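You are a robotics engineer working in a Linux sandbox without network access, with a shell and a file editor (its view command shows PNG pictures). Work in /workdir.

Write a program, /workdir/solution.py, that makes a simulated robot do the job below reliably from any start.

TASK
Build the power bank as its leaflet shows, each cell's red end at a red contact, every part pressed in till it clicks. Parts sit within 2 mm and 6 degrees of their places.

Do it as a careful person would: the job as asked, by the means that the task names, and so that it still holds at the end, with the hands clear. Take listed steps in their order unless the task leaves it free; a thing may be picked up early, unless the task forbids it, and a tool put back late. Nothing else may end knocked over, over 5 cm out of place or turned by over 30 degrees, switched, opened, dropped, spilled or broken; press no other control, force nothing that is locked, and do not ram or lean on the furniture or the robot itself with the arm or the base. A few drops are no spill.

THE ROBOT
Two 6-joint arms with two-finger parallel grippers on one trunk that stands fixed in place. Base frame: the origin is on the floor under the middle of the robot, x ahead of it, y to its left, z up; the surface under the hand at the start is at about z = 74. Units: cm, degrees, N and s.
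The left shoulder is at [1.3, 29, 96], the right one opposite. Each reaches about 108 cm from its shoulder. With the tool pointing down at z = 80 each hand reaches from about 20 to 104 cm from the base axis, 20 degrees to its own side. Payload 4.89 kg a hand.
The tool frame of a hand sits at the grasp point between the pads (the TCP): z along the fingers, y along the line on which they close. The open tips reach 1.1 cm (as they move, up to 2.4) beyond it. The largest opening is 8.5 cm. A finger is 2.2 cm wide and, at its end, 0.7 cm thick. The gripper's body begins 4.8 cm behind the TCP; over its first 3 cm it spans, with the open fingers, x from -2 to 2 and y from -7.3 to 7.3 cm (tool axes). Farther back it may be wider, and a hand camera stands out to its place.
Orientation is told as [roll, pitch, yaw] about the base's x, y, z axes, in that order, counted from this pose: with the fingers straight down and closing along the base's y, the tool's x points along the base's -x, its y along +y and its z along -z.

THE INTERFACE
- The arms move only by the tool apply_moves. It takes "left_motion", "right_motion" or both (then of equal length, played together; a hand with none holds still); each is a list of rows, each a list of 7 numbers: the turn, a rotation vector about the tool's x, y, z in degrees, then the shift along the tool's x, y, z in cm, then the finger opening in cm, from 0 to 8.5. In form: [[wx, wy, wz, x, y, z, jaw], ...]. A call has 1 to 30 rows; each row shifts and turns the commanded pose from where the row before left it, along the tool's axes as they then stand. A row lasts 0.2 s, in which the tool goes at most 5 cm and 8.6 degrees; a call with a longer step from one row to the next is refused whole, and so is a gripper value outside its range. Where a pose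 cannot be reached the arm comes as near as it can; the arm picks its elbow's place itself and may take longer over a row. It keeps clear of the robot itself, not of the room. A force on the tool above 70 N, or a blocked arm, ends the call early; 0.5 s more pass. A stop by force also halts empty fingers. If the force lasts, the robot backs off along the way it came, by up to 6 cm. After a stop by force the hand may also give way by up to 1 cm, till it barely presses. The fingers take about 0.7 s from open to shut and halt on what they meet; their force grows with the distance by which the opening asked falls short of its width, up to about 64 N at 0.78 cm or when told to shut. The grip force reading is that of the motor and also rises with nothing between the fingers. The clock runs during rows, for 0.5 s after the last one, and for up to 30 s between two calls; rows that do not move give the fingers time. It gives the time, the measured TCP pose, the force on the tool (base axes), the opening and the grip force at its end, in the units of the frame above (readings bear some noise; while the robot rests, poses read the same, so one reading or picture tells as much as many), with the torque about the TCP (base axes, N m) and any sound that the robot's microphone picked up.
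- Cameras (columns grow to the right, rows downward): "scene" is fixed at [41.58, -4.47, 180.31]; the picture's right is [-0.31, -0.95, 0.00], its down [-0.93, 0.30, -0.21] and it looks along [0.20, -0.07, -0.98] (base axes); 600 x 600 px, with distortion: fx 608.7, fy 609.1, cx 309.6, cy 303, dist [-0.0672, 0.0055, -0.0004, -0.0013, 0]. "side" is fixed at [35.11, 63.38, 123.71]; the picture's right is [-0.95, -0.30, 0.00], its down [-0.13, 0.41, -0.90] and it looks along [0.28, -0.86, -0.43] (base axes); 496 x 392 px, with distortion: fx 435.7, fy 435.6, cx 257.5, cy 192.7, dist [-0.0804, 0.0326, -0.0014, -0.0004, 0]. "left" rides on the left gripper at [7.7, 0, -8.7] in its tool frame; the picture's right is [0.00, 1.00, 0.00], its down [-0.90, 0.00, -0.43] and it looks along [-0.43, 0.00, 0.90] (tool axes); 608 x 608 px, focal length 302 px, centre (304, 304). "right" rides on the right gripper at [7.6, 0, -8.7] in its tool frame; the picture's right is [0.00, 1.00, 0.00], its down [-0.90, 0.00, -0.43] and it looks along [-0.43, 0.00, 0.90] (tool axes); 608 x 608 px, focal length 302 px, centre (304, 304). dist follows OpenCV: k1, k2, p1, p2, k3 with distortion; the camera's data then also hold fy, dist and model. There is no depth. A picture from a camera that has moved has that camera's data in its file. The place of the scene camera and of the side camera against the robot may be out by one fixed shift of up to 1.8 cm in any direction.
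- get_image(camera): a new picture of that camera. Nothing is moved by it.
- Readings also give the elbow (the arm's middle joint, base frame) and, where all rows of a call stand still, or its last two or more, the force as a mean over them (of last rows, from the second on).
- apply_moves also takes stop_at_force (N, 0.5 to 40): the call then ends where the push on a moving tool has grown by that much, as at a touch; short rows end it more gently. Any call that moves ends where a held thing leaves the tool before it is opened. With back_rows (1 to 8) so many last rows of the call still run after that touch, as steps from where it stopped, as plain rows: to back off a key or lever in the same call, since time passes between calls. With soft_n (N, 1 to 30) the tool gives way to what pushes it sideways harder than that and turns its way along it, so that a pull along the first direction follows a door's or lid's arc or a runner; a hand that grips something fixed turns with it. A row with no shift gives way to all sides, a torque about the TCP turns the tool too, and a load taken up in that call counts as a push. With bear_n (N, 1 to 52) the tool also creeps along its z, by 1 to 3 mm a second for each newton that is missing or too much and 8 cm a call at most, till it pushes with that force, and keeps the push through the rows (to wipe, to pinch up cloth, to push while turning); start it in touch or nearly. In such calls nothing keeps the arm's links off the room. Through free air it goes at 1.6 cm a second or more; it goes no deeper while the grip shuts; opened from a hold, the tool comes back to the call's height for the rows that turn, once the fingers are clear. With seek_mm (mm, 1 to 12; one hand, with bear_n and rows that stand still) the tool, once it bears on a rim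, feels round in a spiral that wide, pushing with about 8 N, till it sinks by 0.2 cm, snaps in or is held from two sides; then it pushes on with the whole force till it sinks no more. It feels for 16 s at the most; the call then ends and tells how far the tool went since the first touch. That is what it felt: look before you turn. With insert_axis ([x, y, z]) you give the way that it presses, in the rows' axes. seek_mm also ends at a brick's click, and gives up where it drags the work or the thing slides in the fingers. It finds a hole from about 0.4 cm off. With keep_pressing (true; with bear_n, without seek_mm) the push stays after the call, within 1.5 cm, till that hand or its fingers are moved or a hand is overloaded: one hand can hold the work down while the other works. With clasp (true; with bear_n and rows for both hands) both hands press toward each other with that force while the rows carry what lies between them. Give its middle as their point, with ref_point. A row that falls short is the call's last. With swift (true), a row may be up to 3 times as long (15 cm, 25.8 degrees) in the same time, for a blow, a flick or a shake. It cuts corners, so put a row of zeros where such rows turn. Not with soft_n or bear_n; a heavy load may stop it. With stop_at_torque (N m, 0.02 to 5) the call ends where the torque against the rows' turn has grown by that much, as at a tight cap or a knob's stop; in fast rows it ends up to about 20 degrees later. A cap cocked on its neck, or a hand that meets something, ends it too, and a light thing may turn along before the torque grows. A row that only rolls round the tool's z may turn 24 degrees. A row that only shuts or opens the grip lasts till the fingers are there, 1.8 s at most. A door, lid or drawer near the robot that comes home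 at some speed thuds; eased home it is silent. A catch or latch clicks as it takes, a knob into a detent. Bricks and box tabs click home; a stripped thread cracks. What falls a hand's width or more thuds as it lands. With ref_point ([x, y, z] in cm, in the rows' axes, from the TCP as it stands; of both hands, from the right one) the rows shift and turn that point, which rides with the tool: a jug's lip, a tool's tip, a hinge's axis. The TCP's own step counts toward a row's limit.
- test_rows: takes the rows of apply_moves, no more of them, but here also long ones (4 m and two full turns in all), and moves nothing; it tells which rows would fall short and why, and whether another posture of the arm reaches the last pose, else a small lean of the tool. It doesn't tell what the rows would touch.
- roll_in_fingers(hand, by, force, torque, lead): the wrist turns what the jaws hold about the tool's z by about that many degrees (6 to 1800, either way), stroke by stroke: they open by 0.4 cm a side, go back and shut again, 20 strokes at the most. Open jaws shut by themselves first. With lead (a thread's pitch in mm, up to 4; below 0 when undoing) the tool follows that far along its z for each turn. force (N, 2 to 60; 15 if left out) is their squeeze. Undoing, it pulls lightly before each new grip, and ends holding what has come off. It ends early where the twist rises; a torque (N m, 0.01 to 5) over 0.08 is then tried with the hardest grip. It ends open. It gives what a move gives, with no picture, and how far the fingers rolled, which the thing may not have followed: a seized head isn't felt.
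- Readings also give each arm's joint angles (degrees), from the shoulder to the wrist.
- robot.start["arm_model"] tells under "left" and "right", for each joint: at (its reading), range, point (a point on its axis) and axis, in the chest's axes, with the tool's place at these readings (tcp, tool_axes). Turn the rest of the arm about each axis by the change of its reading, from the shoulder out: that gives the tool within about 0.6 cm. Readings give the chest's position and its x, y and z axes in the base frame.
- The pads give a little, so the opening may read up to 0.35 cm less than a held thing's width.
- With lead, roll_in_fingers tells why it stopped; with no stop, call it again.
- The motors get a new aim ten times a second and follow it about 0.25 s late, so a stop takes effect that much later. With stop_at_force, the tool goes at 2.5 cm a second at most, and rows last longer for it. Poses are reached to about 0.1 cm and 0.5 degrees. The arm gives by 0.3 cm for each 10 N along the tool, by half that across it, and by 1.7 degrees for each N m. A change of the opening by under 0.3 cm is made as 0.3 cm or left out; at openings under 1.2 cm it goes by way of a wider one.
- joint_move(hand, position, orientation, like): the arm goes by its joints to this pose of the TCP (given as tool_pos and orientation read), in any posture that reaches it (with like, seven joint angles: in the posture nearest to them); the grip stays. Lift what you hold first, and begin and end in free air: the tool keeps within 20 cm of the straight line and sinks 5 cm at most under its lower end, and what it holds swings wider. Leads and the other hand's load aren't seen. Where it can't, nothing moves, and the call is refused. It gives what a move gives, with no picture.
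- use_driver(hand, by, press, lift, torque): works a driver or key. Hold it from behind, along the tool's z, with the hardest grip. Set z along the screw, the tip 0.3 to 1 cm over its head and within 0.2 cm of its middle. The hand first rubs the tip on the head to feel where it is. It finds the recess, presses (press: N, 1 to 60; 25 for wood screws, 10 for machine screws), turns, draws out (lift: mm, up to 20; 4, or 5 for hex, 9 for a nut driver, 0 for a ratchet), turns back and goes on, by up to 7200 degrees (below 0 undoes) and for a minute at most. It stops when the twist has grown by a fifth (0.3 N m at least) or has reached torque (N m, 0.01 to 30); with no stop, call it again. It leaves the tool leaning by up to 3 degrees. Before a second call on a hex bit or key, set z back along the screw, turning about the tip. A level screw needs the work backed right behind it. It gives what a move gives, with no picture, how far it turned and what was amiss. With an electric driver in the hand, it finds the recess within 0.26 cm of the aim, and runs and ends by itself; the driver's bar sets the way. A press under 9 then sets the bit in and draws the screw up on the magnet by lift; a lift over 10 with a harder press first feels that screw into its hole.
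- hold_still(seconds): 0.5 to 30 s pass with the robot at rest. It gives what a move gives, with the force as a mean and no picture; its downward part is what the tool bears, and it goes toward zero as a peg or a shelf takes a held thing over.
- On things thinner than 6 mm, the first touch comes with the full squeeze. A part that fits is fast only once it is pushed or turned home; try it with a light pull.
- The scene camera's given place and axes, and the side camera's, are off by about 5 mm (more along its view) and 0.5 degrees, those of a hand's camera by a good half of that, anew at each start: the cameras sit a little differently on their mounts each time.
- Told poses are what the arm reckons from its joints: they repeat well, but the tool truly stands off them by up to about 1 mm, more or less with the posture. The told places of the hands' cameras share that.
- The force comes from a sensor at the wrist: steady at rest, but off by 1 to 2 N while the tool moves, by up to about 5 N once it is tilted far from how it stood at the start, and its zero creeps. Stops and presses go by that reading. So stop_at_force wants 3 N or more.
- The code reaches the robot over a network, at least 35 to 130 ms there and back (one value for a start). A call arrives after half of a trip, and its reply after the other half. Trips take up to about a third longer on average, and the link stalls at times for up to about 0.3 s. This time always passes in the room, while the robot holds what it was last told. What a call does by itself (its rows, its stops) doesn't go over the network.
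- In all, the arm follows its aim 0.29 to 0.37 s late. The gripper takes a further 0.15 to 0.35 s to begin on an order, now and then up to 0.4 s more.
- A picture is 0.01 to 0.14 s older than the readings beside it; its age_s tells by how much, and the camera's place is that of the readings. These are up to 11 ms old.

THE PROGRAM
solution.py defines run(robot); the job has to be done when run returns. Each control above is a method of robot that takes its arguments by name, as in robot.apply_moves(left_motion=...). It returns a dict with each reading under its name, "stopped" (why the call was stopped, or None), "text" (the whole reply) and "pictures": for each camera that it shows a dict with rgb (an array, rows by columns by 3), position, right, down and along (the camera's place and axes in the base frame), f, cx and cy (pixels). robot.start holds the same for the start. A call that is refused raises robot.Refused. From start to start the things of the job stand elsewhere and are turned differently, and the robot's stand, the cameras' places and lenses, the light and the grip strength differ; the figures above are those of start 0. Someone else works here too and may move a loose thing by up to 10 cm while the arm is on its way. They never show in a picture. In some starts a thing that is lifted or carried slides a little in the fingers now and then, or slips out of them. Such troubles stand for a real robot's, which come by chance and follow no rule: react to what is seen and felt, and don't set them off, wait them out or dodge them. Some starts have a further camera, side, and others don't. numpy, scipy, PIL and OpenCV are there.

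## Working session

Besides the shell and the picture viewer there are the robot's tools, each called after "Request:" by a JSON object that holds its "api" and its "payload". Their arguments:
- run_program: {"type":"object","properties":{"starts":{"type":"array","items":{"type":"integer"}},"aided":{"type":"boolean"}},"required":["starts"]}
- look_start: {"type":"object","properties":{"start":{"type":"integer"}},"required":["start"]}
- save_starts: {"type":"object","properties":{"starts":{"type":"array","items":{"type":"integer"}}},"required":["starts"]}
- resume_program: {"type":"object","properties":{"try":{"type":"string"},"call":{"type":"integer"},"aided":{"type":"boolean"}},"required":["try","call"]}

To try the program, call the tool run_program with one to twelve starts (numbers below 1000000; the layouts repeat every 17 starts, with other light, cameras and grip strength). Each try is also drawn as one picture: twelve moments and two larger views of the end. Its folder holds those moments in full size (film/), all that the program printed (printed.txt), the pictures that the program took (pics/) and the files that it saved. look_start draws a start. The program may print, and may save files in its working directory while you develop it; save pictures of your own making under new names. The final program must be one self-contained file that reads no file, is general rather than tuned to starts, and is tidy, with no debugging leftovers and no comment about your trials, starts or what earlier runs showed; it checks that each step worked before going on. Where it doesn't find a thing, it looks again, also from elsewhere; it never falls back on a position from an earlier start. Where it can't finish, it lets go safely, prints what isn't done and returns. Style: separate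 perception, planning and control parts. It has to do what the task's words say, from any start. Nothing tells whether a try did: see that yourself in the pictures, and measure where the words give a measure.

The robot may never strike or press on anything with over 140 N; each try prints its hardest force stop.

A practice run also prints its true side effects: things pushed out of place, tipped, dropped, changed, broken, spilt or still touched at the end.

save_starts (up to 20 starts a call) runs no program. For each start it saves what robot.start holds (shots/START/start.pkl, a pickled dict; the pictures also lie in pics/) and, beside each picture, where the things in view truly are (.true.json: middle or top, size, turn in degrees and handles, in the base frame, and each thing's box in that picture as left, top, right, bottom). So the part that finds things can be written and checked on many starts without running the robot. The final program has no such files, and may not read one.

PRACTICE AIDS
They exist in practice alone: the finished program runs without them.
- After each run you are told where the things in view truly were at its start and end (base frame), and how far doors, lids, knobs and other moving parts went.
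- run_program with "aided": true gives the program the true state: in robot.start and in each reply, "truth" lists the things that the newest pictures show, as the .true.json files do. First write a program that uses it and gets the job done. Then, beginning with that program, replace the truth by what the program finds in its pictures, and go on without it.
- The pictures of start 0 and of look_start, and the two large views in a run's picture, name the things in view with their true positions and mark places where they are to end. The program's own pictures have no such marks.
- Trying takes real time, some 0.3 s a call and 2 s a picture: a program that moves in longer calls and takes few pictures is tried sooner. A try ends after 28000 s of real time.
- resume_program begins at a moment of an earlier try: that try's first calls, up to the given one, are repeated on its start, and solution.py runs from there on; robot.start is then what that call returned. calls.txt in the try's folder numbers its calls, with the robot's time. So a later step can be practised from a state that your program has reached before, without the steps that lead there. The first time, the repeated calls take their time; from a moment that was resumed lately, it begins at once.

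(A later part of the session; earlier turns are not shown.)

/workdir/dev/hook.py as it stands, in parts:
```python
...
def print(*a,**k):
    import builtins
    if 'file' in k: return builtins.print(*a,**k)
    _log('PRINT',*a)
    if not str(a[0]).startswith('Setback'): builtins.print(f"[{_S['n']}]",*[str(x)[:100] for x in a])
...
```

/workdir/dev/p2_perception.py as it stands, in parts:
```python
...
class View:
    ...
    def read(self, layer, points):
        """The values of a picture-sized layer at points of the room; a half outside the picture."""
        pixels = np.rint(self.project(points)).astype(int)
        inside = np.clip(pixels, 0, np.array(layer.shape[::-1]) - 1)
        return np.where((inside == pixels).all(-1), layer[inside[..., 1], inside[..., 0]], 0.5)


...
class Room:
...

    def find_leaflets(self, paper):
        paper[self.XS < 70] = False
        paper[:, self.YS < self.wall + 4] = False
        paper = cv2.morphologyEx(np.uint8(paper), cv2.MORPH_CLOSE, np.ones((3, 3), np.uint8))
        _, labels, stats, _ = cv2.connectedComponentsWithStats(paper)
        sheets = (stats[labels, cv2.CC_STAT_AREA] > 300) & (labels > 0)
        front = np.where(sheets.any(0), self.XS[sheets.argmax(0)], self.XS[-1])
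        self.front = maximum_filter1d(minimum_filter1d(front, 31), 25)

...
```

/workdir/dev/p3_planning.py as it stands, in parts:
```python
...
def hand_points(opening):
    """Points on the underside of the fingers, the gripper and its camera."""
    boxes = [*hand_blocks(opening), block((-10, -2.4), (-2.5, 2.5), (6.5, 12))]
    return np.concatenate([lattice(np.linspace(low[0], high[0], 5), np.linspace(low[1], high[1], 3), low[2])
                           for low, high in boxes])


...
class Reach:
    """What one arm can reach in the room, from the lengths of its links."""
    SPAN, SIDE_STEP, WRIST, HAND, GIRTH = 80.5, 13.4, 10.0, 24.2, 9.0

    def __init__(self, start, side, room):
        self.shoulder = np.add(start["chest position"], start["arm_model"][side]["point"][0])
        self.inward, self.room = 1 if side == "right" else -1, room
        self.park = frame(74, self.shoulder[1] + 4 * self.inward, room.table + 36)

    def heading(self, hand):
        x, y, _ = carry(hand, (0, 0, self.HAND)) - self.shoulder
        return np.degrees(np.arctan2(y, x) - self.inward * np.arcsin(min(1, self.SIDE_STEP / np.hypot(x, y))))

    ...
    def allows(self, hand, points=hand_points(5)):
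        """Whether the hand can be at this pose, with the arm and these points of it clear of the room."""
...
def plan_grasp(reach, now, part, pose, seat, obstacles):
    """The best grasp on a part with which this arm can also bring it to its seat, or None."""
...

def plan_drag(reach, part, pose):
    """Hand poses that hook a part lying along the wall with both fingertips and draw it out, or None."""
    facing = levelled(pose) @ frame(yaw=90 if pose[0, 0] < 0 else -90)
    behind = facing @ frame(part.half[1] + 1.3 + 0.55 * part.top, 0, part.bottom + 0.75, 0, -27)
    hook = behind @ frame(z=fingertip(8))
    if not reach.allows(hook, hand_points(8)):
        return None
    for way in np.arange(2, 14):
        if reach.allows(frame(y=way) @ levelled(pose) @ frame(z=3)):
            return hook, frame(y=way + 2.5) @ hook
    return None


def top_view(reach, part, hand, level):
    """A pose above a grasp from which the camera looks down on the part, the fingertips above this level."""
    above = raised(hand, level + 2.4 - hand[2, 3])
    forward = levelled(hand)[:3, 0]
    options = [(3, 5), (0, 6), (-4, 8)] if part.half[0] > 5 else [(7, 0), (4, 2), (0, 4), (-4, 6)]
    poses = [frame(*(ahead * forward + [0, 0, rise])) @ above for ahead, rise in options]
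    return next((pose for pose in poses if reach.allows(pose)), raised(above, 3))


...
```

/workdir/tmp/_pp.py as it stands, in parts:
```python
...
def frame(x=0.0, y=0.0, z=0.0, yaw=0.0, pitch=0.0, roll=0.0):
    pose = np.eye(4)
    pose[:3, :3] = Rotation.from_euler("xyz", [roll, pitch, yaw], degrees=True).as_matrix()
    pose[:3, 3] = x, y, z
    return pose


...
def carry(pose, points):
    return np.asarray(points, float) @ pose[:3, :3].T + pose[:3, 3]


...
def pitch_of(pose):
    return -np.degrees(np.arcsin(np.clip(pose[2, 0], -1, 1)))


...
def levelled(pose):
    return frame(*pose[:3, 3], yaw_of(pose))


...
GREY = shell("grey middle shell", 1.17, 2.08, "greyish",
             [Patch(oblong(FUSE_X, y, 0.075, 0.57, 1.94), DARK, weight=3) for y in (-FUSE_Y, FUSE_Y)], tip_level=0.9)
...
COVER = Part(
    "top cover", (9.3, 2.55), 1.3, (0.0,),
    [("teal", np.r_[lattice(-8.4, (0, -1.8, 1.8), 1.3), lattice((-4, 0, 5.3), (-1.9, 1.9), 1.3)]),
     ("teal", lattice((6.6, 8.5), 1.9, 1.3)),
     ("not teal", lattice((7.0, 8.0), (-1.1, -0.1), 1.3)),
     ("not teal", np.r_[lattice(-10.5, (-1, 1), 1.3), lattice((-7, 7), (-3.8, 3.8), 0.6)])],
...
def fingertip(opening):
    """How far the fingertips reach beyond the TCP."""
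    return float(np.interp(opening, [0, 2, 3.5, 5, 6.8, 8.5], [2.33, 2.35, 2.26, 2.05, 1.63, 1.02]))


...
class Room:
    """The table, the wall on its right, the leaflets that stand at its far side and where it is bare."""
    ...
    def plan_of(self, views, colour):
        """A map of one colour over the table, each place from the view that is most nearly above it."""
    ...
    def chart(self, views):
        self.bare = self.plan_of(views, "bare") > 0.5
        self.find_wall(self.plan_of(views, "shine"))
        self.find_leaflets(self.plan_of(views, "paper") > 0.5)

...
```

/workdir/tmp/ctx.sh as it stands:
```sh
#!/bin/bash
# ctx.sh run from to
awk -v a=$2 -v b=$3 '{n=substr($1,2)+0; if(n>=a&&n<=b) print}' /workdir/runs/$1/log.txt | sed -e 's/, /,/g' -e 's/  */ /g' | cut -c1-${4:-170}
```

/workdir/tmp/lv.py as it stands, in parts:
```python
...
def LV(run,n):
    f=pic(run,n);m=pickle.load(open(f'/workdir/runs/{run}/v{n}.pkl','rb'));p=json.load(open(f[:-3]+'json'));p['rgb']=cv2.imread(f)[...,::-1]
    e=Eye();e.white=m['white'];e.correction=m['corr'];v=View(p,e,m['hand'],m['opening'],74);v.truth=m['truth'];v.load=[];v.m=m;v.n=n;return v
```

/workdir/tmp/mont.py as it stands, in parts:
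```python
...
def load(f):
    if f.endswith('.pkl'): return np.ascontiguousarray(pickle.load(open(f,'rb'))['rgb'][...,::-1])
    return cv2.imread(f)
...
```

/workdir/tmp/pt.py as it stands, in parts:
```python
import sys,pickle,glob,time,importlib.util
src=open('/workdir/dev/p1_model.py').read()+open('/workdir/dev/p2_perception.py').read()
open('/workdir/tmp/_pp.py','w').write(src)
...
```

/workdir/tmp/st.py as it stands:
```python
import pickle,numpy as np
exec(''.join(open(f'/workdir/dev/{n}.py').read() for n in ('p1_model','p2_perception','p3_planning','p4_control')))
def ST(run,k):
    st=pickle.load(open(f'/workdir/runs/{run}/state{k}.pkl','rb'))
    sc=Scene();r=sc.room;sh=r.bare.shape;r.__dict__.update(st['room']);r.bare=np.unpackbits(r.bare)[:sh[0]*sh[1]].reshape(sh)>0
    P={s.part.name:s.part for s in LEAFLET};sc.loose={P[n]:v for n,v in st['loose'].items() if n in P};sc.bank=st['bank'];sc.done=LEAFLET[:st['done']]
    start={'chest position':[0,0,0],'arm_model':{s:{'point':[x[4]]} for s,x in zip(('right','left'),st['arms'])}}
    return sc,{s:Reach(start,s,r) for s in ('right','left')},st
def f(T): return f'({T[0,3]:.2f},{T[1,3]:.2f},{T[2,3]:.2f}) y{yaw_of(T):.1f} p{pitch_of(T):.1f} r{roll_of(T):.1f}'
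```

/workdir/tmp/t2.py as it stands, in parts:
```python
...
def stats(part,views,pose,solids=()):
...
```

View /workdir/tmp/a.png

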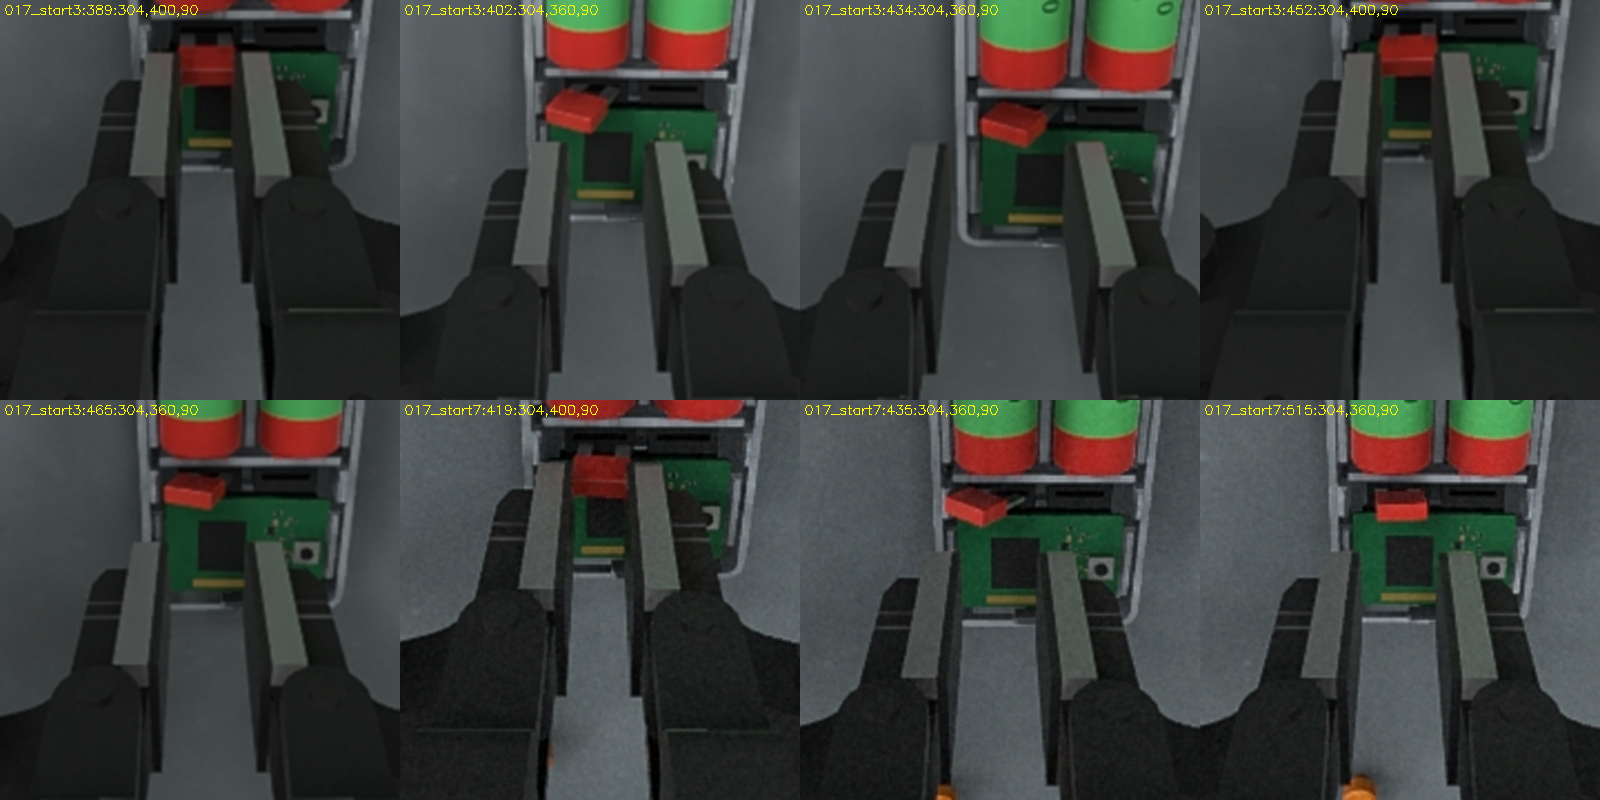

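```bash
cd /workdir; (tmp/ctx.sh 017_start3 511 515; tmp/ctx.sh 017_start7 555 559; tmp/ctx.sh 017_start8 404 408; tmp/ctx.sh 017_start3 468 473; tmp/ctx.sh 017_start8 391 399;  tmp/ctx.sh 017_start4 398 410 ) | grep -v fit | cut -c1-110; python3 - <<'E'
import pickle
for r,n in (('017_start3',508),('017_start7',552),('017_start8',401),('017_start8',411),('017_start3',402)):
    print([ (t['centre'],t.get('size'),t['tilt']) for t in pickle.load(open(f'/workdir/runs/{r}/v{n}.pkl','rb'))['truth'] if 'fuse' in t['name'] or 'grey' in t['name']])
E
```

```text
[511] r 2 [49.49,-21.83,80.74] [0.2,-0.1,-80.8] tip 4.41 F [-0.5,-0.8,7.6] w 0.0 42.2 
[512] r 1 [49.51,-21.83,80.71] [0.3,0.0,-80.8] tip 4.38 F [-1.1,-0.7,13.9] w 0.0 41.9 
[513] r 1 [49.55,-21.84,80.7] [0.5,0.1,-80.8] tip 4.37 F [-0.5,-0.2,20.9] w 0.0 41.9 
[514] r 1 [49.54,-21.79,80.66] [0.7,0.1,-80.8] tip 4.33 F [-0.6,-0.4,28.1] w 0.0 41.4 
[515] r 1 [49.44,-21.87,80.25] [0.7,0.2,-80.8] tip 3.92 F [0.9,-0.9,27.0] w 0.0 42.0 snap 
[555] r 2 [45.52,-8.22,80.84] [0.1,0.1,-91.9] tip 4.51 F [0.3,0.0,9.9] w 0.0 51.1 
[556] r 1 [45.57,-8.16,80.79] [0.1,0.2,-91.8] tip 4.46 F [-1.9,-0.7,16.5] w 0.0 50.6 
[557] r 1 [45.56,-8.19,80.77] [0.4,0.4,-91.9] tip 4.44 F [0.0,0.1,24.0] w 0.0 51.1 
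[558] r 1 [45.55,-8.2,80.55] [0.4,0.4,-91.9] tip 4.22 F [0.3,0.5,23.0] w 0.0 50.7 
[559] r 1 [45.51,-8.27,80.33] [0.5,0.4,-91.9] tip 4.00 F [0.2,-0.3,25.3] w 0.0 51.2 snap 
[404] r 2 [44.27,-16.71,80.65] [-0.1,-0.2,-89.9] tip 4.32 F [-1.5,0.6,1.8] w 0.0 43.0 
[405] r 1 [44.28,-16.7,80.61] [0.0,-0.1,-89.9] tip 4.28 F [-3.0,-0.3,9.9] w 0.0 43.2 
[406] r 1 [44.34,-16.74,80.61] [0.1,0.2,-89.8] tip 4.28 F [-4.6,0.6,17.6] w 0.0 43.0 
[407] r 1 [44.36,-16.7,80.59] [0.2,0.2,-89.8] tip 4.26 F [-3.1,0.9,23.1] w 0.0 42.8 
[408] r 1 [44.35,-16.74,80.35] [0.3,0.3,-89.8] tip 4.02 F [-2.3,0.2,25.3] w 0.0 42.8 snap 
[468] r 2 [48.18,-22.13,80.88] [0.0,0.1,-79.4] tip 4.55 F [0.0,-0.8,11.8] w 0.0 41.7 
[469] r 1 [48.3,-22.13,80.88] [0.2,0.2,-79.4] tip 4.55 F [1.1,-1.2,18.6] w 0.0 41.8 
[470] r 1 [48.23,-22.08,80.85] [0.4,0.3,-79.4] tip 4.52 F [1.3,-1.4,23.7] w 0.0 41.4 
[471] r 1 [48.23,-22.03,80.75] [0.7,0.3,-79.5] tip 4.42 F [4.5,-0.2,28.2] w 0.0 41.0 
[472] r 1 [48.23,-22.14,80.73] [0.8,0.4,-79.5] tip 4.40 F [4.2,-0.3,36.1] w 0.0 41.5 
[473] r 1 [48.31,-22.14,80.5] [1.3,0.4,-79.6] tip 4.17 F [9.5,0.9,34.7] w 0.0 41.6 snap 
[391] r 3 [44.3,-16.67,80.9] [0.0,-0.1,-89.4] tip 4.56 F [0.1,0.6,-0.6] w 1.08 32.0 
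[392] r 1 [44.31,-16.67,80.79] [0.0,-0.1,-89.4] tip 4.45 F [0.0,0.1,2.1] w 1.08 32.0 
[393] r 1 [44.35,-16.68,80.63] [0.0,-0.1,-89.4] tip 4.29 F [-1.1,-0.1,6.1] w 1.08 31.7 
[394] r 1 [44.37,-16.67,80.58] [0.0,-0.1,-89.4] tip 4.24 F [-2.2,-0.8,10.9] w 1.08 31.6 
[395] r 1 [44.37,-16.67,80.55] [0.0,0.0,-89.4] tip 4.21 F [-3.5,-1.1,15.3] w 1.08 31.4 
[396] r 1 [44.37,-16.62,80.5] [0.2,0.2,-89.4] tip 4.16 F [-2.7,-0.8,22.7] w 1.08 32.0 
[397] r 1 [44.37,-16.61,80.29] [0.2,0.3,-89.3] tip 3.95 F [-2.6,0.7,23.6] w 1.08 32.4 
[398] r 1 [44.38,-16.68,79.96] [0.4,0.4,-89.4] tip 3.62 F [-0.7,2.1,19.6] w 1.08 31.2 
[399] r 3 [44.39,-16.67,79.9] [0.4,0.4,-89.4] tip 3.56 F [1.2,0.0,0.4] w 1.48 0.1 
[398] r 3 [58.05,-26.31,80.86] [0.0,-0.4,-90.7] tip 4.52 F [-0.3,0.2,0.3] w 1.08 39.3 
[399] r 3 [58.08,-26.26,80.91] [0.0,-0.4,-90.7] tip 4.57 F [-0.1,0.3,0.5] w 1.08 39.3 
[400] r 3 [58.1,-26.26,80.86] [0.0,-0.4,-90.7] tip 4.52 F [0.1,0.0,0.9] w 1.08 38.9 
[401] r 3 [58.06,-26.24,80.86] [0.0,-0.4,-90.2] tip 4.52 F [-0.2,0.5,0.8] w 1.08 39.7 
[402] r 3 [58.07,-26.25,80.85] [0.0,-0.4,-90.2] tip 4.51 F [0.9,0.7,0.5] w 1.08 39.1 
[403] r 3 [58.04,-26.3,80.93] [0.0,-0.4,-90.2] tip 4.59 F [0.0,0.7,0.2] w 1.08 39.4 
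[404] r 1 [58.05,-26.28,80.71] [0.0,-0.3,-90.2] tip 4.37 F [0.1,1.1,2.8] w 1.08 38.3 
[405] r 1 [58.07,-26.31,80.56] [0.0,-0.3,-90.2] tip 4.22 F [-1.1,0.9,6.0] w 1.08 39.0 
[406] r 1 [58.08,-26.27,80.48] [0.2,-0.4,-90.2] tip 4.14 F [0.3,-0.9,9.2] w 1.08 39.1 
[407] r 1 [58.08,-26.26,80.46] [0.2,-0.3,-90.2] tip 4.12 F [-1.2,-1.4,14.5] w 1.08 39.4 
[408] r 1 [58.06,-26.31,80.25] [0.3,-0.2,-90.2] tip 3.91 F [0.0,0.6,14.2] w 1.08 39.2 
[409] r 1 [58.05,-26.27,79.99] [0.2,-0.3,-90.2] tip 3.65 F [-1.6,-0.9,16.8] w 1.08 38.9 snap 
[410] r 3 [58.08,-26.27,80.03] [0.3,-0.3,-90.2] tip 3.69 F [0.9,0.5,0.6] w 1.48 0.0 
[([47.5, -15.9, 76.4], [18.6, 5.1, 2.4], 0), ([49.3, -21.2, 77.6], [0.4, 1.1, 1.6], 0), ([47.5, -21.5, 77.2], [0.4, 1.1, 1.6], 0)]
[([44.8, -2.0, 76.4], [18.6, 5.1, 2.4], 0), ([45.5, -7.6, 77.7], [0.4, 1.1, 1.6], 1), ([43.7, -7.5, 77.2], [0.4, 1.1, 1.6], 1)]
[([45.1, -10.6, 76.4], [18.6, 5.1, 2.4], 0), ([44.3, -16.1, 77.5], [0.4, 1.1, 1.6], 1)]
[([45.2, -10.6, 76.4], [18.6, 5.1, 2.4], 0), ([44.4, -16.1, 77.2], [0.4, 1.1, 1.6], 0)]
[([40.1, -18.2, 76.4], [18.6, 5.1, 2.4], 0), ([38.8, -23.7, 77.7], [0.4, 1.1, 1.6], 28)]
```

```bash
cd /workdir; for a in "334 346" "399 409" "563 575"; do tmp/ctx.sh 017_start5 $a 150 | grep -v "fit grey"; echo; done; tmp/ctx.sh 017_start3 204 213 150; grep -h "left the" runs/01[67]*/log.txt | cut -c1-60; python3 - <<'E'
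import pickle
s=pickle.load(open('/workdir/shots/0/start.pkl','rb'))
for k in ('left','right'):
    m=s['arm_model'][k];print({a:(b if a in('range','at') else '') for a,b in m.items()})
E
```

```text
[334] fit cell [332,334] (80.05,6.69,75.47) y-90.2 p-0.8 r-0.1 [0.83 0.74] err [ 0.05 -0.01 0.07] -0.2 tilt 2 
[335] r 3 [80.0,6.64,77.46] [0.0,0.0,-90.4] tip 1.17 F [0.7,-0.1,-0.2] w 3.0 0.0 
[336] r 3 [80.0,6.64,77.47] [0.0,0.0,-89.9] tip 1.12 F [0.7,-0.2,0.5] w 1.85 19.2 
[337] r 3 [80.1,6.69,78.96] [0.0,0.0,-89.9] tip 2.62 F [0.4,0.1,-0.8] w 1.44 0.0 stopped in row 3 (right hand): the held thing left the tool; the comm
[337] PRINT Setback: the right arm stopped: stopped in row 3 (right hand): the held thing left the tool; the commanded pose is now the measured one
[338] r 2 [80.1,6.7,78.95] [0.0,0.0,-89.9] tip 2.61 F [0.3,0.0,-0.9] w 1.44 0.0 
[339] r 3 [80.1,6.69,78.96] [0.0,0.0,-89.9] tip 2.66 F [0.2,0.0,-0.9] w 2.85 0.1 
[340] r 4 [80.07,6.68,82.89] [0.0,0.0,-89.9] tip 6.59 F [0.0,0.0,-0.9] w 2.85 0.1 
[341] r 4 [80.12,-0.24,80.39] [0.0,0.0,-89.9] tip 4.09 F [0.2,0.2,-0.5] w 2.85 0.1 
[342] sight cell 342 0.83 (80.02,6.68,75.40) y-90 | 0.79 (86.97,-3.37,74.92) y103.
[342] sight cell 342 0.17 (85.97,-2.35,76.87) y102. | 0.16 (80.02,7.00,76.87) y-92
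[343] r 3 [80.0,6.7,80.27] [0.0,-0.1,-89.9] tip 3.97 F [0.4,-0.2,-0.7] w 2.85 0.0 
[344] fit cell [342,344] (80.01,6.68,75.43) y-90.1 p0.1 r0.2 [0.83 0.72] err [ 0.01 -0.02 0.03] -0.1 tilt 7 
[345] r 3 [80.04,6.7,77.49] [0.0,0.0,-89.9] tip 1.19 F [0.2,0.2,0.2] w 2.85 0.0 
[346] r 3 [80.04,6.7,77.48] [0.0,0.0,-89.9] tip 1.13 F [0.1,0.3,-0.1] w 1.81 18.1 

[399] r 3 [87.01,-3.43,76.96] [-0.1,-0.1,102.9] tip 0.67 F [0.4,0.0,-0.1] w 3.0 0.0 
[400] r 3 [87.01,-3.43,76.97] [-0.1,0.0,102.9] tip 0.62 F [0.5,0.1,0.2] w 1.85 18.9 
[401] r 3 [87.0,-3.42,78.43] [0.3,0.0,102.9] tip 2.09 F [0.5,0.0,-1.4] w 1.44 0.0 stopped in row 3 (right hand): the held thing left the tool; the com
[401] PRINT Setback: the right arm stopped: stopped in row 3 (right hand): the held thing left the tool; the commanded pose is now the measured one
[402] r 2 [86.99,-3.42,78.42] [0.3,0.0,102.9] tip 2.08 F [0.3,-0.1,-0.8] w 1.44 0.0 
[403] r 3 [86.99,-3.42,78.43] [0.3,0.0,102.9] tip 2.13 F [0.4,0.0,-1.3] w 2.85 0.0 
[404] r 4 [86.99,-3.41,82.9] [0.3,0.0,102.9] tip 6.60 F [0.2,-0.1,-1.0] w 2.85 0.0 
[405] r 2 [86.08,0.59,82.42] [-0.2,0.0,103.0] tip 6.12 F [0.5,-0.5,-0.4] w 2.85 0.0 
[406] sight cell 406 0.80 (85.89,-3.59,74.92) y102
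[406] sight cell 406 0.24 (86.33,-4.33,76.87) y102
[407] r 3 [85.91,-3.63,79.83] [-0.2,-0.1,102.9] tip 3.53 F [0.0,0.5,-0.2] w 2.85 0.0 
[408] fit cell [406,408] (85.88,-3.58,74.86) y102.8 p-0.3 r0.3 [0.8 0.73] err [41.28 -1.48 -0.34] -165.2 tilt 3 
[409] r 3 [85.93,-3.61,77.0] [-0.2,-0.1,102.9] tip 0.70 F [0.0,0.5,0.1] w 2.85 0.1 

[563] fit window pane [561,563] (85.18,-29.34,75.26) y-96.9 p1.1 r-0.1 [0.81 0.68] err [-0.02 -0.04 0.01] 0.1 tilt 0 
[564] r 3 [85.21,-29.28,77.62] [-0.2,-0.1,-96.9] tip 1.36 F [0.1,-0.3,0.2] w 3.48 0.0 
[565] r 3 [85.22,-29.28,77.62] [-0.2,-0.1,-96.9] tip 1.29 F [0.2,-0.2,0.1] w 2.29 16.4 
[566] r 3 [85.2,-29.26,79.04] [-0.2,-0.1,-96.9] tip 2.71 F [0.2,-0.1,-0.5] w 2.29 16.9 
[567] r 14 [52.76,-18.63,81.51] [0.0,-0.1,-93.6] tip 5.16 F [0.9,-0.2,-0.6] w 1.92 0.1 stopped in row 10 (right hand): the held thing left the tool; t
[567] PRINT Setback: the right arm stopped: stopped in row 10 (right hand): the held thing left the tool; the commanded pose is now the measured one
[568] r 2 [52.74,-18.6,81.53] [0.0,-0.1,-93.6] tip 5.18 F [1.1,0.3,-0.4] w 1.92 0.1 
[569] r 3 [52.74,-18.6,81.53] [0.0,-0.1,-93.6] tip 5.26 F [1.3,-0.1,-0.3] w 3.33 0.0 
[570] r 3 [52.68,-18.6,83.33] [0.0,-0.1,-93.6] tip 7.06 F [0.1,-0.1,-0.4] w 3.33 0.0 
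[571] r 4 [52.25,-25.69,82.21] [0.0,-0.1,-93.6] tip 5.94 F [0.4,0.2,0.0] w 3.33 0.2 
[572] sight window pane 572 0.59 (61.63,-21.61,74.30) y86
[572] sight window pane 572 0.30 (60.12,-21.14,76.33) y176 | 0.20 (60.92,-21.19,76.33) y-3. | 0.20 (59.39,-21.12,77.83) y86. | 0.18 (58.74,-20.80,78.5
[573] r 6 [61.18,-28.61,80.43] [0.0,-0.1,-93.6] tip 4.16 F [0.2,0.0,0.4] w 3.33 0.1 
[574] sight window pane 574 0.40 (61.83,-21.69,74.30) y85.
[574] sight window pane 574 0.18 (62.00,-21.40,76.33) y85 | 0.16 (60.89,-21.53,76.33) y-3.
[575] r 4 [61.83,-21.65,78.53] [0.3,-0.1,-94.7] tip 2.29 F [0.3,0.0,0.0] w 3.63 0.0 

[204] r 3 [49.35,-39.2,78.41] [0.2,0.0,45.6] tip 2.39 F [-0.8,-0.6,-0.5] w 5.13 19.9 
[205] r 20 [47.81,-18.18,79.61] [0.0,0.0,-89.7] tip 3.58 F [-0.2,-0.7,-0.2] w 5.08 20.2 
[206] fit grey middle shell [206] (47.79,-18.16,76.12) y-89.6 p-0.6 r0.1 [0.8] err [-0.02 -0.05 0.01] -0.6 tilt 0 inhand (-0.02,-0.02,-3.49) y0.1 p-0.
[207] r 7 [34.76,-18.15,80.51] [0.3,0.1,-90.1] tip 4.43 F [-0.1,-0.8,-0.1] w 4.76 0.1 stopped in row 5 (right hand): the held thing left the tool; the
[207] PRINT Setback: the right arm stopped: stopped in row 5 (right hand): the held thing left the tool; the commanded pose is now the measured one
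[208] r 2 [34.76,-18.14,80.53] [0.3,0.1,-90.1] tip 4.45 F [-0.4,-0.9,-0.1] w 4.76 0.1 
[209] r 3 [34.76,-18.14,80.53] [0.3,0.1,-90.1] tip 4.75 F [-0.5,-1.0,-0.1] w 6.16 0.2 
[210] r 2 [34.76,-18.17,81.19] [0.3,0.1,-90.1] tip 5.41 F [-0.5,-0.7,-0.1] w 6.16 0.2 
[211] r 3 [34.72,-21.1,85.38] [-0.1,0.1,-90.1] tip 9.81 F [-0.2,-0.7,0.4] w 6.97 0.2 
[212] sight grey middle shell 212 0.81 (46.35,-18.11,73.98) y-88.4 | 0.08 (41.76,-23.71,74.00) y9
[212] sight grey middle shell 212 0.82 (46.41,-18.12,73.89) y-88 | 0.43 (46.48,-19.74,73.86) y91.6 | 0.37 (44.98,-17.73,76.09) y-88. | 0.28 (44.73,-18
[213] r 4 [46.48,-21.14,85.43] [0.1,0.2,-88.5] tip 9.86 F [-0.1,-0.3,0.0] w 6.97 0.0 
[104] l 6 [45.92, -9.5, 80.48] [0.0, -0.1, -92.7] tip 4.07 F
[104] PRINT Setback: the left arm stopped: stopped in row 5 
[146] l 3 [71.41, 7.16, 79.06] [0.1, -0.1, -95.5] tip 2.65 F
[146] PRINT Setback: the left arm stopped: stopped in row 3 
[312] r 24 [68.92, 13.44, 82.09] [-0.1, 0.0, 64.2] tip 5.68 
[312] PRINT Setback: the right arm stopped: stopped in row 4
[325] r 3 [72.23, 16.03, 79.23] [-0.1, 0.0, 84.2] tip 2.82 F
[325] PRINT Setback: the right arm stopped: stopped in row 3
[384] r 3 [72.08, -23.56, 78.31] [0.2, -0.1, -90.5] tip 1.98
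[384] PRINT Setback: the right arm stopped: stopped in row 3
[77] l 6 [40.95, -22.07, 93.97] [0.1, 0.2, -89.9] tip 17.56 
[77] PRINT Setback: the left arm stopped: stopped in row 6 (
[153] l 3 [61.72, 2.27, 79.12] [0.0, 0.0, -89.8] tip 2.71 F 
[153] PRINT Setback: the left arm stopped: stopped in row 3 
[258] r 20 [47.13, -32.46, 80.26] [-0.1, 0.0, 4.7] tip 4.11 
[258] PRINT Setback: the right arm stopped: stopped in row 7
[655] r 2 [35.35, -23.0, 82.1] [-0.1, -0.3, -94.6] tip 5.69 
[655] PRINT Setback: the right arm stopped: stopped in row 2
[207] r 7 [34.76, -18.15, 80.51] [0.3, 0.1, -90.1] tip 4.43 
[207] PRINT Setback: the right arm stopped: stopped in row 5
[337] r 3 [80.1, 6.69, 78.96] [0.0, 0.0, -89.9] tip 2.62 F [
[337] PRINT Setback: the right arm stopped: stopped in row 3
[401] r 3 [87.0, -3.42, 78.43] [0.3, 0.0, 102.9] tip 2.09 F 
[401] PRINT Setback: the right arm stopped: stopped in row 3
[567] r 14 [52.76, -18.63, 81.51] [0.0, -0.1, -93.6] tip 5.1
[567] PRINT Setback: the right arm stopped: stopped in row 1
[459] r 3 [43.41, -7.92, 80.76] [0.3, 0.0, -91.1] tip 4.43 F
[459] PRINT Setback: the right arm stopped: stopped in row 3
{'at': [20.07, 15.06, 0.0, 97.38, 112.47, 89.98, 20.08], 'range': [[-170.0, 170.0], [-95.0, 112.0], [0.0, 0.0], [2.0, 164.0], [-66.0, 273.0], [-170.0, 170.0], [-175.0, 175.0]], 'point': '', 'axis': '', 'slides': '', 'tcp': '', 'tool_axes': ''}
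{'at': [-8.44, 22.72, 0.0, 86.26, 109.06, 90.17, -8.62], 'range': [[-170.0, 170.0], [-95.0, 112.0], [0.0, 0.0], [2.0, 164.0], [-66.0, 273.0], [-170.0, 170.0], [-175.0, 175.0]], 'point': '', 'axis': '', 'slides': '', 'tcp': '', 'tool_axes': ''}
```

```bash
cd /workdir
cat tmp/lv.py; cd tmp; cat > t.py <<'E'
from lv import *
import glob,os
ims=[]
for d in sorted(glob.glob('/workdir/runs/01[67]_*')):
    run=os.path.basename(d)
    if run=='016_start3' or run=='016_start2': continue
    ns=sorted(int(os.path.basename(f)[1:-4]) for f in glob.glob(d+'/v*.pkl'))[:4]
    V=[LV(run,n) for n in ns];r=Room(74);p=r.plan_of(V,'paper');r.chart(V)
    im=np.zeros(p.shape+(3,),np.uint8);im[np.isnan(p)]=(90,0,0);im[p>0.5]=255
    for j,x in enumerate(r.front): im[np.searchsorted(r.XS,x),j]=(0,0,255)
    im=np.ascontiguousarray(im[::-1,::-1]);cv2.putText(im,run,(4,150),0,0.45,(0,255,255),1);ims.append(im)
cv2.imwrite('a.png',np.vstack([np.hstack(ims[:5]),np.hstack(ims[5:10])]))
E
python3 t.py
```

```text
from pt import *
import json,os,re
_M={}
def pic(run,n):
    d=f'/workdir/runs/{run}'
    if run not in _M:
        P=sorted((int(os.path.basename(f).split('_')[0]),f) for f in glob.glob(d+'/pics/*.png'));P=[f for k,f in P if k]
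        N=sorted(int(os.path.basename(f)[1:-4]) for f in glob.glob(d+'/v*.pkl'));_M[run]=dict(zip(N[::-1],P[::-1]))
    return _M[run][n]
def LV(run,n):
    f=pic(run,n);m=pickle.load(open(f'/workdir/runs/{run}/v{n}.pkl','rb'));p=json.load(open(f[:-3]+'json'));p['rgb']=cv2.imread(f)[...,::-1]
    e=Eye();e.white=m['white'];e.correction=m['corr'];v=View(p,e,m['hand'],m['opening'],74);v.truth=m['truth'];v.load=[];v.m=m;v.n=n;return v
```

View /workdir/tmp/a.png

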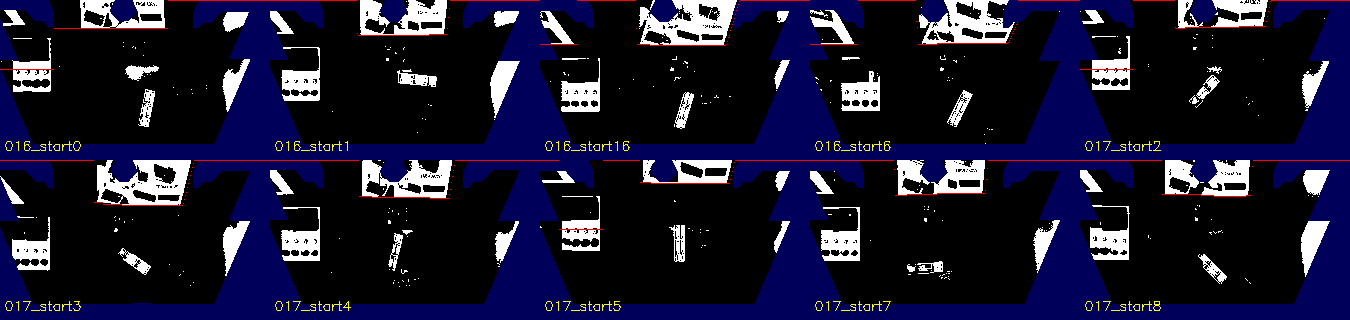

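```bash
cd /workdir; python3 - <<'E'
import re
p='dev/p2_perception.py';s=open(p).read()
s=s.replace('''    def find_leaflets(self, paper):
        paper[self.XS < 70] = False''','''    def find_leaflets(self, paper):
        """A leaflet stands up, so unlike a pale tray it seems to reach to the far end of the map."""
        paper[self.XS < 70] = False''')
s=s.replace('''        sheets = (stats[labels, cv2.CC_STAT_AREA] > 300) & (labels > 0)
        front = np.where(sheets.any(0), self.XS[sheets.argmax(0)], self.XS[-1])
        self.front = maximum_filter1d(minimum_filter1d(front, 31), 25)''','''        far = self.XS[stats[:, cv2.CC_STAT_TOP] + stats[:, cv2.CC_STAT_HEIGHT] - 1] > 96
        sheets = (far & (stats[:, cv2.CC_STAT_AREA] > 100))[labels] & (labels > 0)
        front = np.where(sheets.any(0), self.XS[sheets.argmax(0)], self.XS[-1])
        self.front = maximum_filter1d(minimum_filter1d(front, 31), 25)''')
open(p,'w').write(s)
E
cd tmp; python3 t.py
```

```text
(no output)
```

View /workdir/tmp/a.png

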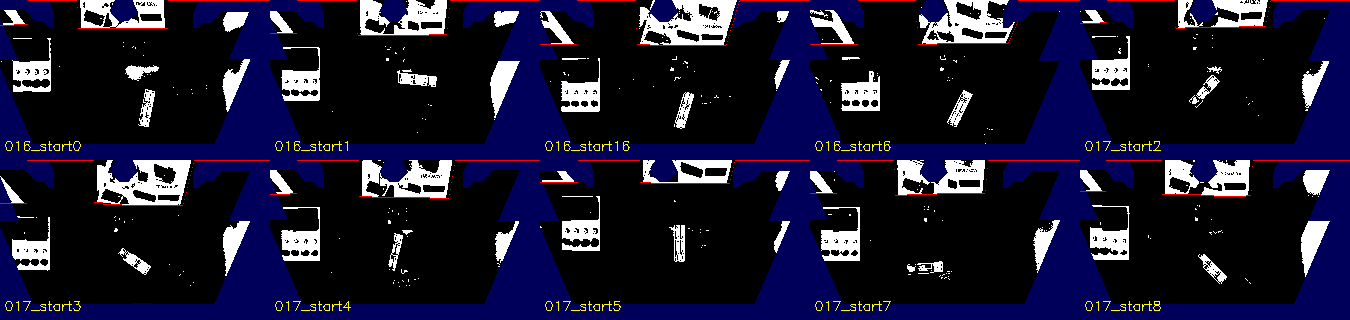

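```bash
cd /workdir; python3 - <<'E'
p='dev/p3_planning.py';s=open(p).read()
a=s.index('def plan_drag');b=s.index('def top_view')
s=s[:a]+'''def plan_drag(reach, part, pose):
    """How to hook a part that lies along the wall and draw it out: (opening, first pose, last pose) or None."""
    opening = float(np.clip(2 * part.half[0] - 2, 0, 8))
    facing = levelled(pose) @ frame(yaw=90 if pose[0, 0] < 0 else -90)
    way = next((way for way in range(2, 18) if reach.allows(frame(y=way) @ levelled(pose) @ frame(z=3))), None)
    for (flip, pitch), shift in product(((0, -27), (0, -32), (180, 45), (180, 52)), (0, -0.35, 0.35)):
        lean = np.radians(abs(pitch))
        behind = part.half[1] + 0.3 + 1.1 * np.cos(lean) + (part.top - part.bottom) * np.tan(lean)
        tips = facing @ frame(behind, shift * opening, part.bottom + 0.25 + 1.1 * np.sin(lean), flip, pitch)
        hook = tips @ frame(z=fingertip(opening))
        if way and reach.allows(hook, hand_points(opening)):
            return opening, hook, frame(y=way + 2.5) @ hook
    return None


'''+s[b:]
s=s.replace("80.5, 13.4, 10.0, 24.2, 9.0","80.5, 13.4, 10.0, 24.2, 7.5")
open(p,'w').write(s)
E
cd tmp; cat > t.py <<'E'
from st import *
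sc,R,st=ST('017_start4',14);r=R['right'];seat=frame(45,-10,77.3,-90)
for part in (COVER,GREY):
 for x in (45,65,80):
  for gap in (3,5,8):
    row=''
    for yaw in range(0,180,10):
        ext=9.3*abs(np.sin(np.radians(yaw)))+2.55*abs(np.cos(np.radians(yaw)))
        pose=frame(x,-60+gap+ext,74,yaw)
        g=plan_grasp(r,r.park,part,pose,seat,[]);d=None if g else plan_drag(r,part,pose)
        row+=f' g{pitch_of(g.hand):3.0f}' if g else f' d{pitch_of(d[1]):3.0f}' if d else ' ----'
    print(part.name[:3],x,gap,row)
E
python3 t.py
```

```text
top 45 3  ---- d-32 d-32 d-27 g 24 g 12 g 12 g -0 g -0 g -0 g -0 g -0 g -0 g 12 g-12 g-12 g 24 ----
top 45 5  d-32 d-27 d-27 g 24 g 12 g -0 g -0 g -0 g -0 g -0 g -0 g -0 g -0 g -0 g -0 g-12 g-12 g 24
top 45 8  g-24 g-24 g-24 g -0 g -0 g -0 g -0 g -0 g -0 g -0 g -0 g -0 g -0 g -0 g -0 g -0 g -0 g 12
top 65 3  ---- d 45 d 45 d-32 g 24 g 12 g 12 g 12 g 12 g 12 g 12 g 12 g 12 g 12 g 24 d-32 ---- ----
top 65 5  d 45 d 45 d-32 g 24 g 12 g 12 g 12 g 12 g -0 g 12 g -0 g -0 g 12 g 12 g 12 g-24 ---- ----
top 65 8  d-32 d-27 d-27 g 12 g 12 g -0 g -0 g -0 g -0 g -0 g -0 g -0 g -0 g -0 g -0 g-12 g-24 ----
top 80 3  ---- d 45 d 45 d 45 g 24 g 24 g 12 g 12 g 12 g 12 g 12 g 12 g 12 g 12 g 24 d 45 ---- ----
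top 80 5  d 45 d 45 d-32 d-27 g 24 g 12 g 12 g 12 g 12 g 12 g 12 g 12 g 12 g 12 g 12 g-24 d-32 ----
top 80 8  d-32 d-27 d-27 g 12 g 12 g -0 g -0 g -0 g -0 g 12 g -0 g -0 g -0 g -0 g 12 g 12 d-27 ----
gre 45 3  ---- ---- d-32 d-27 g 24 g 12 g 12 g -0 g -0 g -0 g -0 g -0 g -0 g 12 g-12 g-12 g 24 ----
gre 45 5  d-32 d-32 d-27 g 24 g 12 g -0 g -0 g -0 g -0 g -0 g -0 g -0 g -0 g -0 g -0 g-12 g-12 g 24
gre 45 8  g-24 g-24 g-24 g -0 g -0 g -0 g -0 g -0 g -0 g -0 g -0 g -0 g -0 g -0 g -0 g -0 g -0 g 12
gre 65 3  ---- ---- d 45 d 45 g 24 g 12 g 12 g 12 g 12 g 12 g 12 g 12 g 12 g 12 g 24 d 45 ---- ----
gre 65 5  ---- d 45 d-32 g 24 g 12 g 12 g 12 g 12 g -0 g 12 g -0 g -0 g 12 g 12 g 12 g-24 ---- ----
gre 65 8  d-32 d-27 d-27 g 12 g 12 g -0 g -0 g -0 g -0 g -0 g -0 g -0 g -0 g -0 g -0 g-12 g-24 ----
gre 80 3  ---- ---- d 45 d 45 g 24 g 24 g 12 g 12 g 12 g 12 g 12 g 12 g 12 g 12 g 24 d 45 ---- ----
gre 80 5  ---- d 45 d-32 d-32 g 24 g 12 g 12 g 12 g 12 g 12 g 12 g 12 g 12 g 12 g 12 g-24 d-32 ----
gre 80 8  d 45 d-32 d-27 g 12 g 12 g -0 g -0 g -0 g -0 g -0 g -0 g -0 g -0 g -0 g 12 g 12 d-27 ----
```

```bash
cd /workdir/tmp; cat > t2.py <<'E'
from st import *
sc,R,st=ST('017_start4',14);r=R['right'];part=COVER
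for x,gap,yaw in ((65,5,165),(65,3,0),(45,3,0)):
  ext=9.3*abs(np.sin(np.radians(yaw)))+2.55*abs(np.cos(np.radians(yaw)))
  pose=frame(x,-60+gap+ext,74,yaw);facing = levelled(pose) @ frame(yaw=90 if pose[0, 0] < 0 else -90)
  for (flip, pitch), (opening,shift) in product(((0, -32), (180, 45),(180,55)), ((8,-2.8),(0,-6))):
    lean = np.radians(abs(pitch))
    behind = part.half[1] + 0.3 + 1.1 * np.cos(lean) + (part.top - part.bottom) * np.tan(lean)
    hand = facing @ frame(behind, shift, part.bottom + 0.25 + 1.1 * np.sin(lean), flip, pitch)@frame(z=fingertip(opening))
    across = frame(yaw=r.heading(hand))[:3, 1]
    outward = np.cross(across, hand[:3, 2]);outward /= np.linalg.norm(outward)
    wrist = carry(hand, (0, 0, r.HAND)) - r.WRIST * outward - r.inward * r.SIDE_STEP * across
    print(x,gap,yaw,pitch,opening,f(hand),wrist.round(1),carry(hand,hand_points(opening)).min(0).round(1),round(outward@hand[:3,0],2),r.allows(hand,hand_points(opening)))
E
python3 t2.py
```

```text
65 5 165 -32 8 (61.27,-53.23,75.85) y-105.0 p-32.0 r0.0 [ 52.  -51.9  96.7] [ 52.5 -56.1  74.1] -0.06 True
65 5 165 -32 0 (58.33,-51.82,76.81) y-105.0 p-32.0 r0.0 [ 49.2 -50.6  97.7] [ 50.6 -54.3  74.1] -0.08 True
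65 5 165 45 8 (61.24,-53.35,75.88) y75.0 p45.0 r0.0 [ 54.  -48.7  94.2] [ 52.6 -56.4  74.1] 0.17 True
65 5 165 45 0 (58.36,-51.75,76.68) y75.0 p45.0 r0.0 [ 51.4 -47.4  95.2] [ 50.9 -54.8  74.1] 0.2 True
65 5 165 55 8 (61.17,-53.61,75.84) y75.0 p55.0 r0.0 [ 55.3 -46.8  92. ] [ 52.7 -56.6  74.1] 0.28 True
65 5 165 55 0 (58.32,-51.89,76.49) y75.0 p55.0 r0.0 [ 52.8 -45.4  93. ] [ 51.1 -54.7  74.1] 0.32 True
65 3 0 -32 8 (62.20,-58.41,75.85) y-90.0 p-32.0 r0.0 [ 48.8 -55.4  94.5] [ 53.2 -60.1  74.1] 0.35 False
65 3 0 -32 0 (59.00,-57.81,76.81) y-90.0 p-32.0 r0.0 [ 45.5 -54.7  95.5] [ 51.  -60.1  74.1] 0.35 False
65 3 0 45 8 (62.20,-58.53,75.88) y90.0 p45.0 r0.0 [ 49.6 -52.2  90.8] [ 53.2 -61.   74.1] -0.31 False
65 3 0 45 0 (59.00,-57.73,76.68) y90.0 p45.0 r0.0 [ 46.5 -51.4  91.6] [ 51.  -60.3  74.1] -0.31 False
65 3 0 55 8 (62.20,-58.81,75.84) y90.0 p55.0 r0.0 [ 50.2 -50.4  87.2] [ 53.2 -60.6  74.1] -0.31 False
65 3 0 55 0 (59.00,-57.88,76.49) y90.0 p55.0 r0.0 [ 47.1 -49.5  87.9] [ 51.  -60.6  74.1] -0.3 False
45 3 0 -32 8 (42.20,-58.41,75.85) y-90.0 p-32.0 r0.0 [ 27.5 -53.1  93.6] [ 33.2 -60.1  74.1] 0.52 False
45 3 0 -32 0 (39.00,-57.81,76.81) y-90.0 p-32.0 r0.0 [ 24.1 -52.1  94.4] [ 31.  -60.1  74.1] 0.55 False
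45 3 0 45 8 (42.20,-58.53,75.88) y90.0 p45.0 r0.0 [ 28.6 -50.6  89.6] [ 33.2 -61.   74.1] -0.47 False
45 3 0 45 0 (39.00,-57.73,76.68) y90.0 p45.0 r0.0 [ 25.3 -49.6  90.3] [ 31.  -60.3  74.1] -0.49 False
45 3 0 55 8 (42.20,-58.81,75.84) y90.0 p55.0 r0.0 [ 29.5 -49.1  85.9] [ 33.2 -60.6  74.1] -0.47 False
45 3 0 55 0 (39.00,-57.88,76.49) y90.0 p55.0 r0.0 [ 26.3 -48.2  86.5] [ 31.  -60.6  74.1] -0.47 False
```

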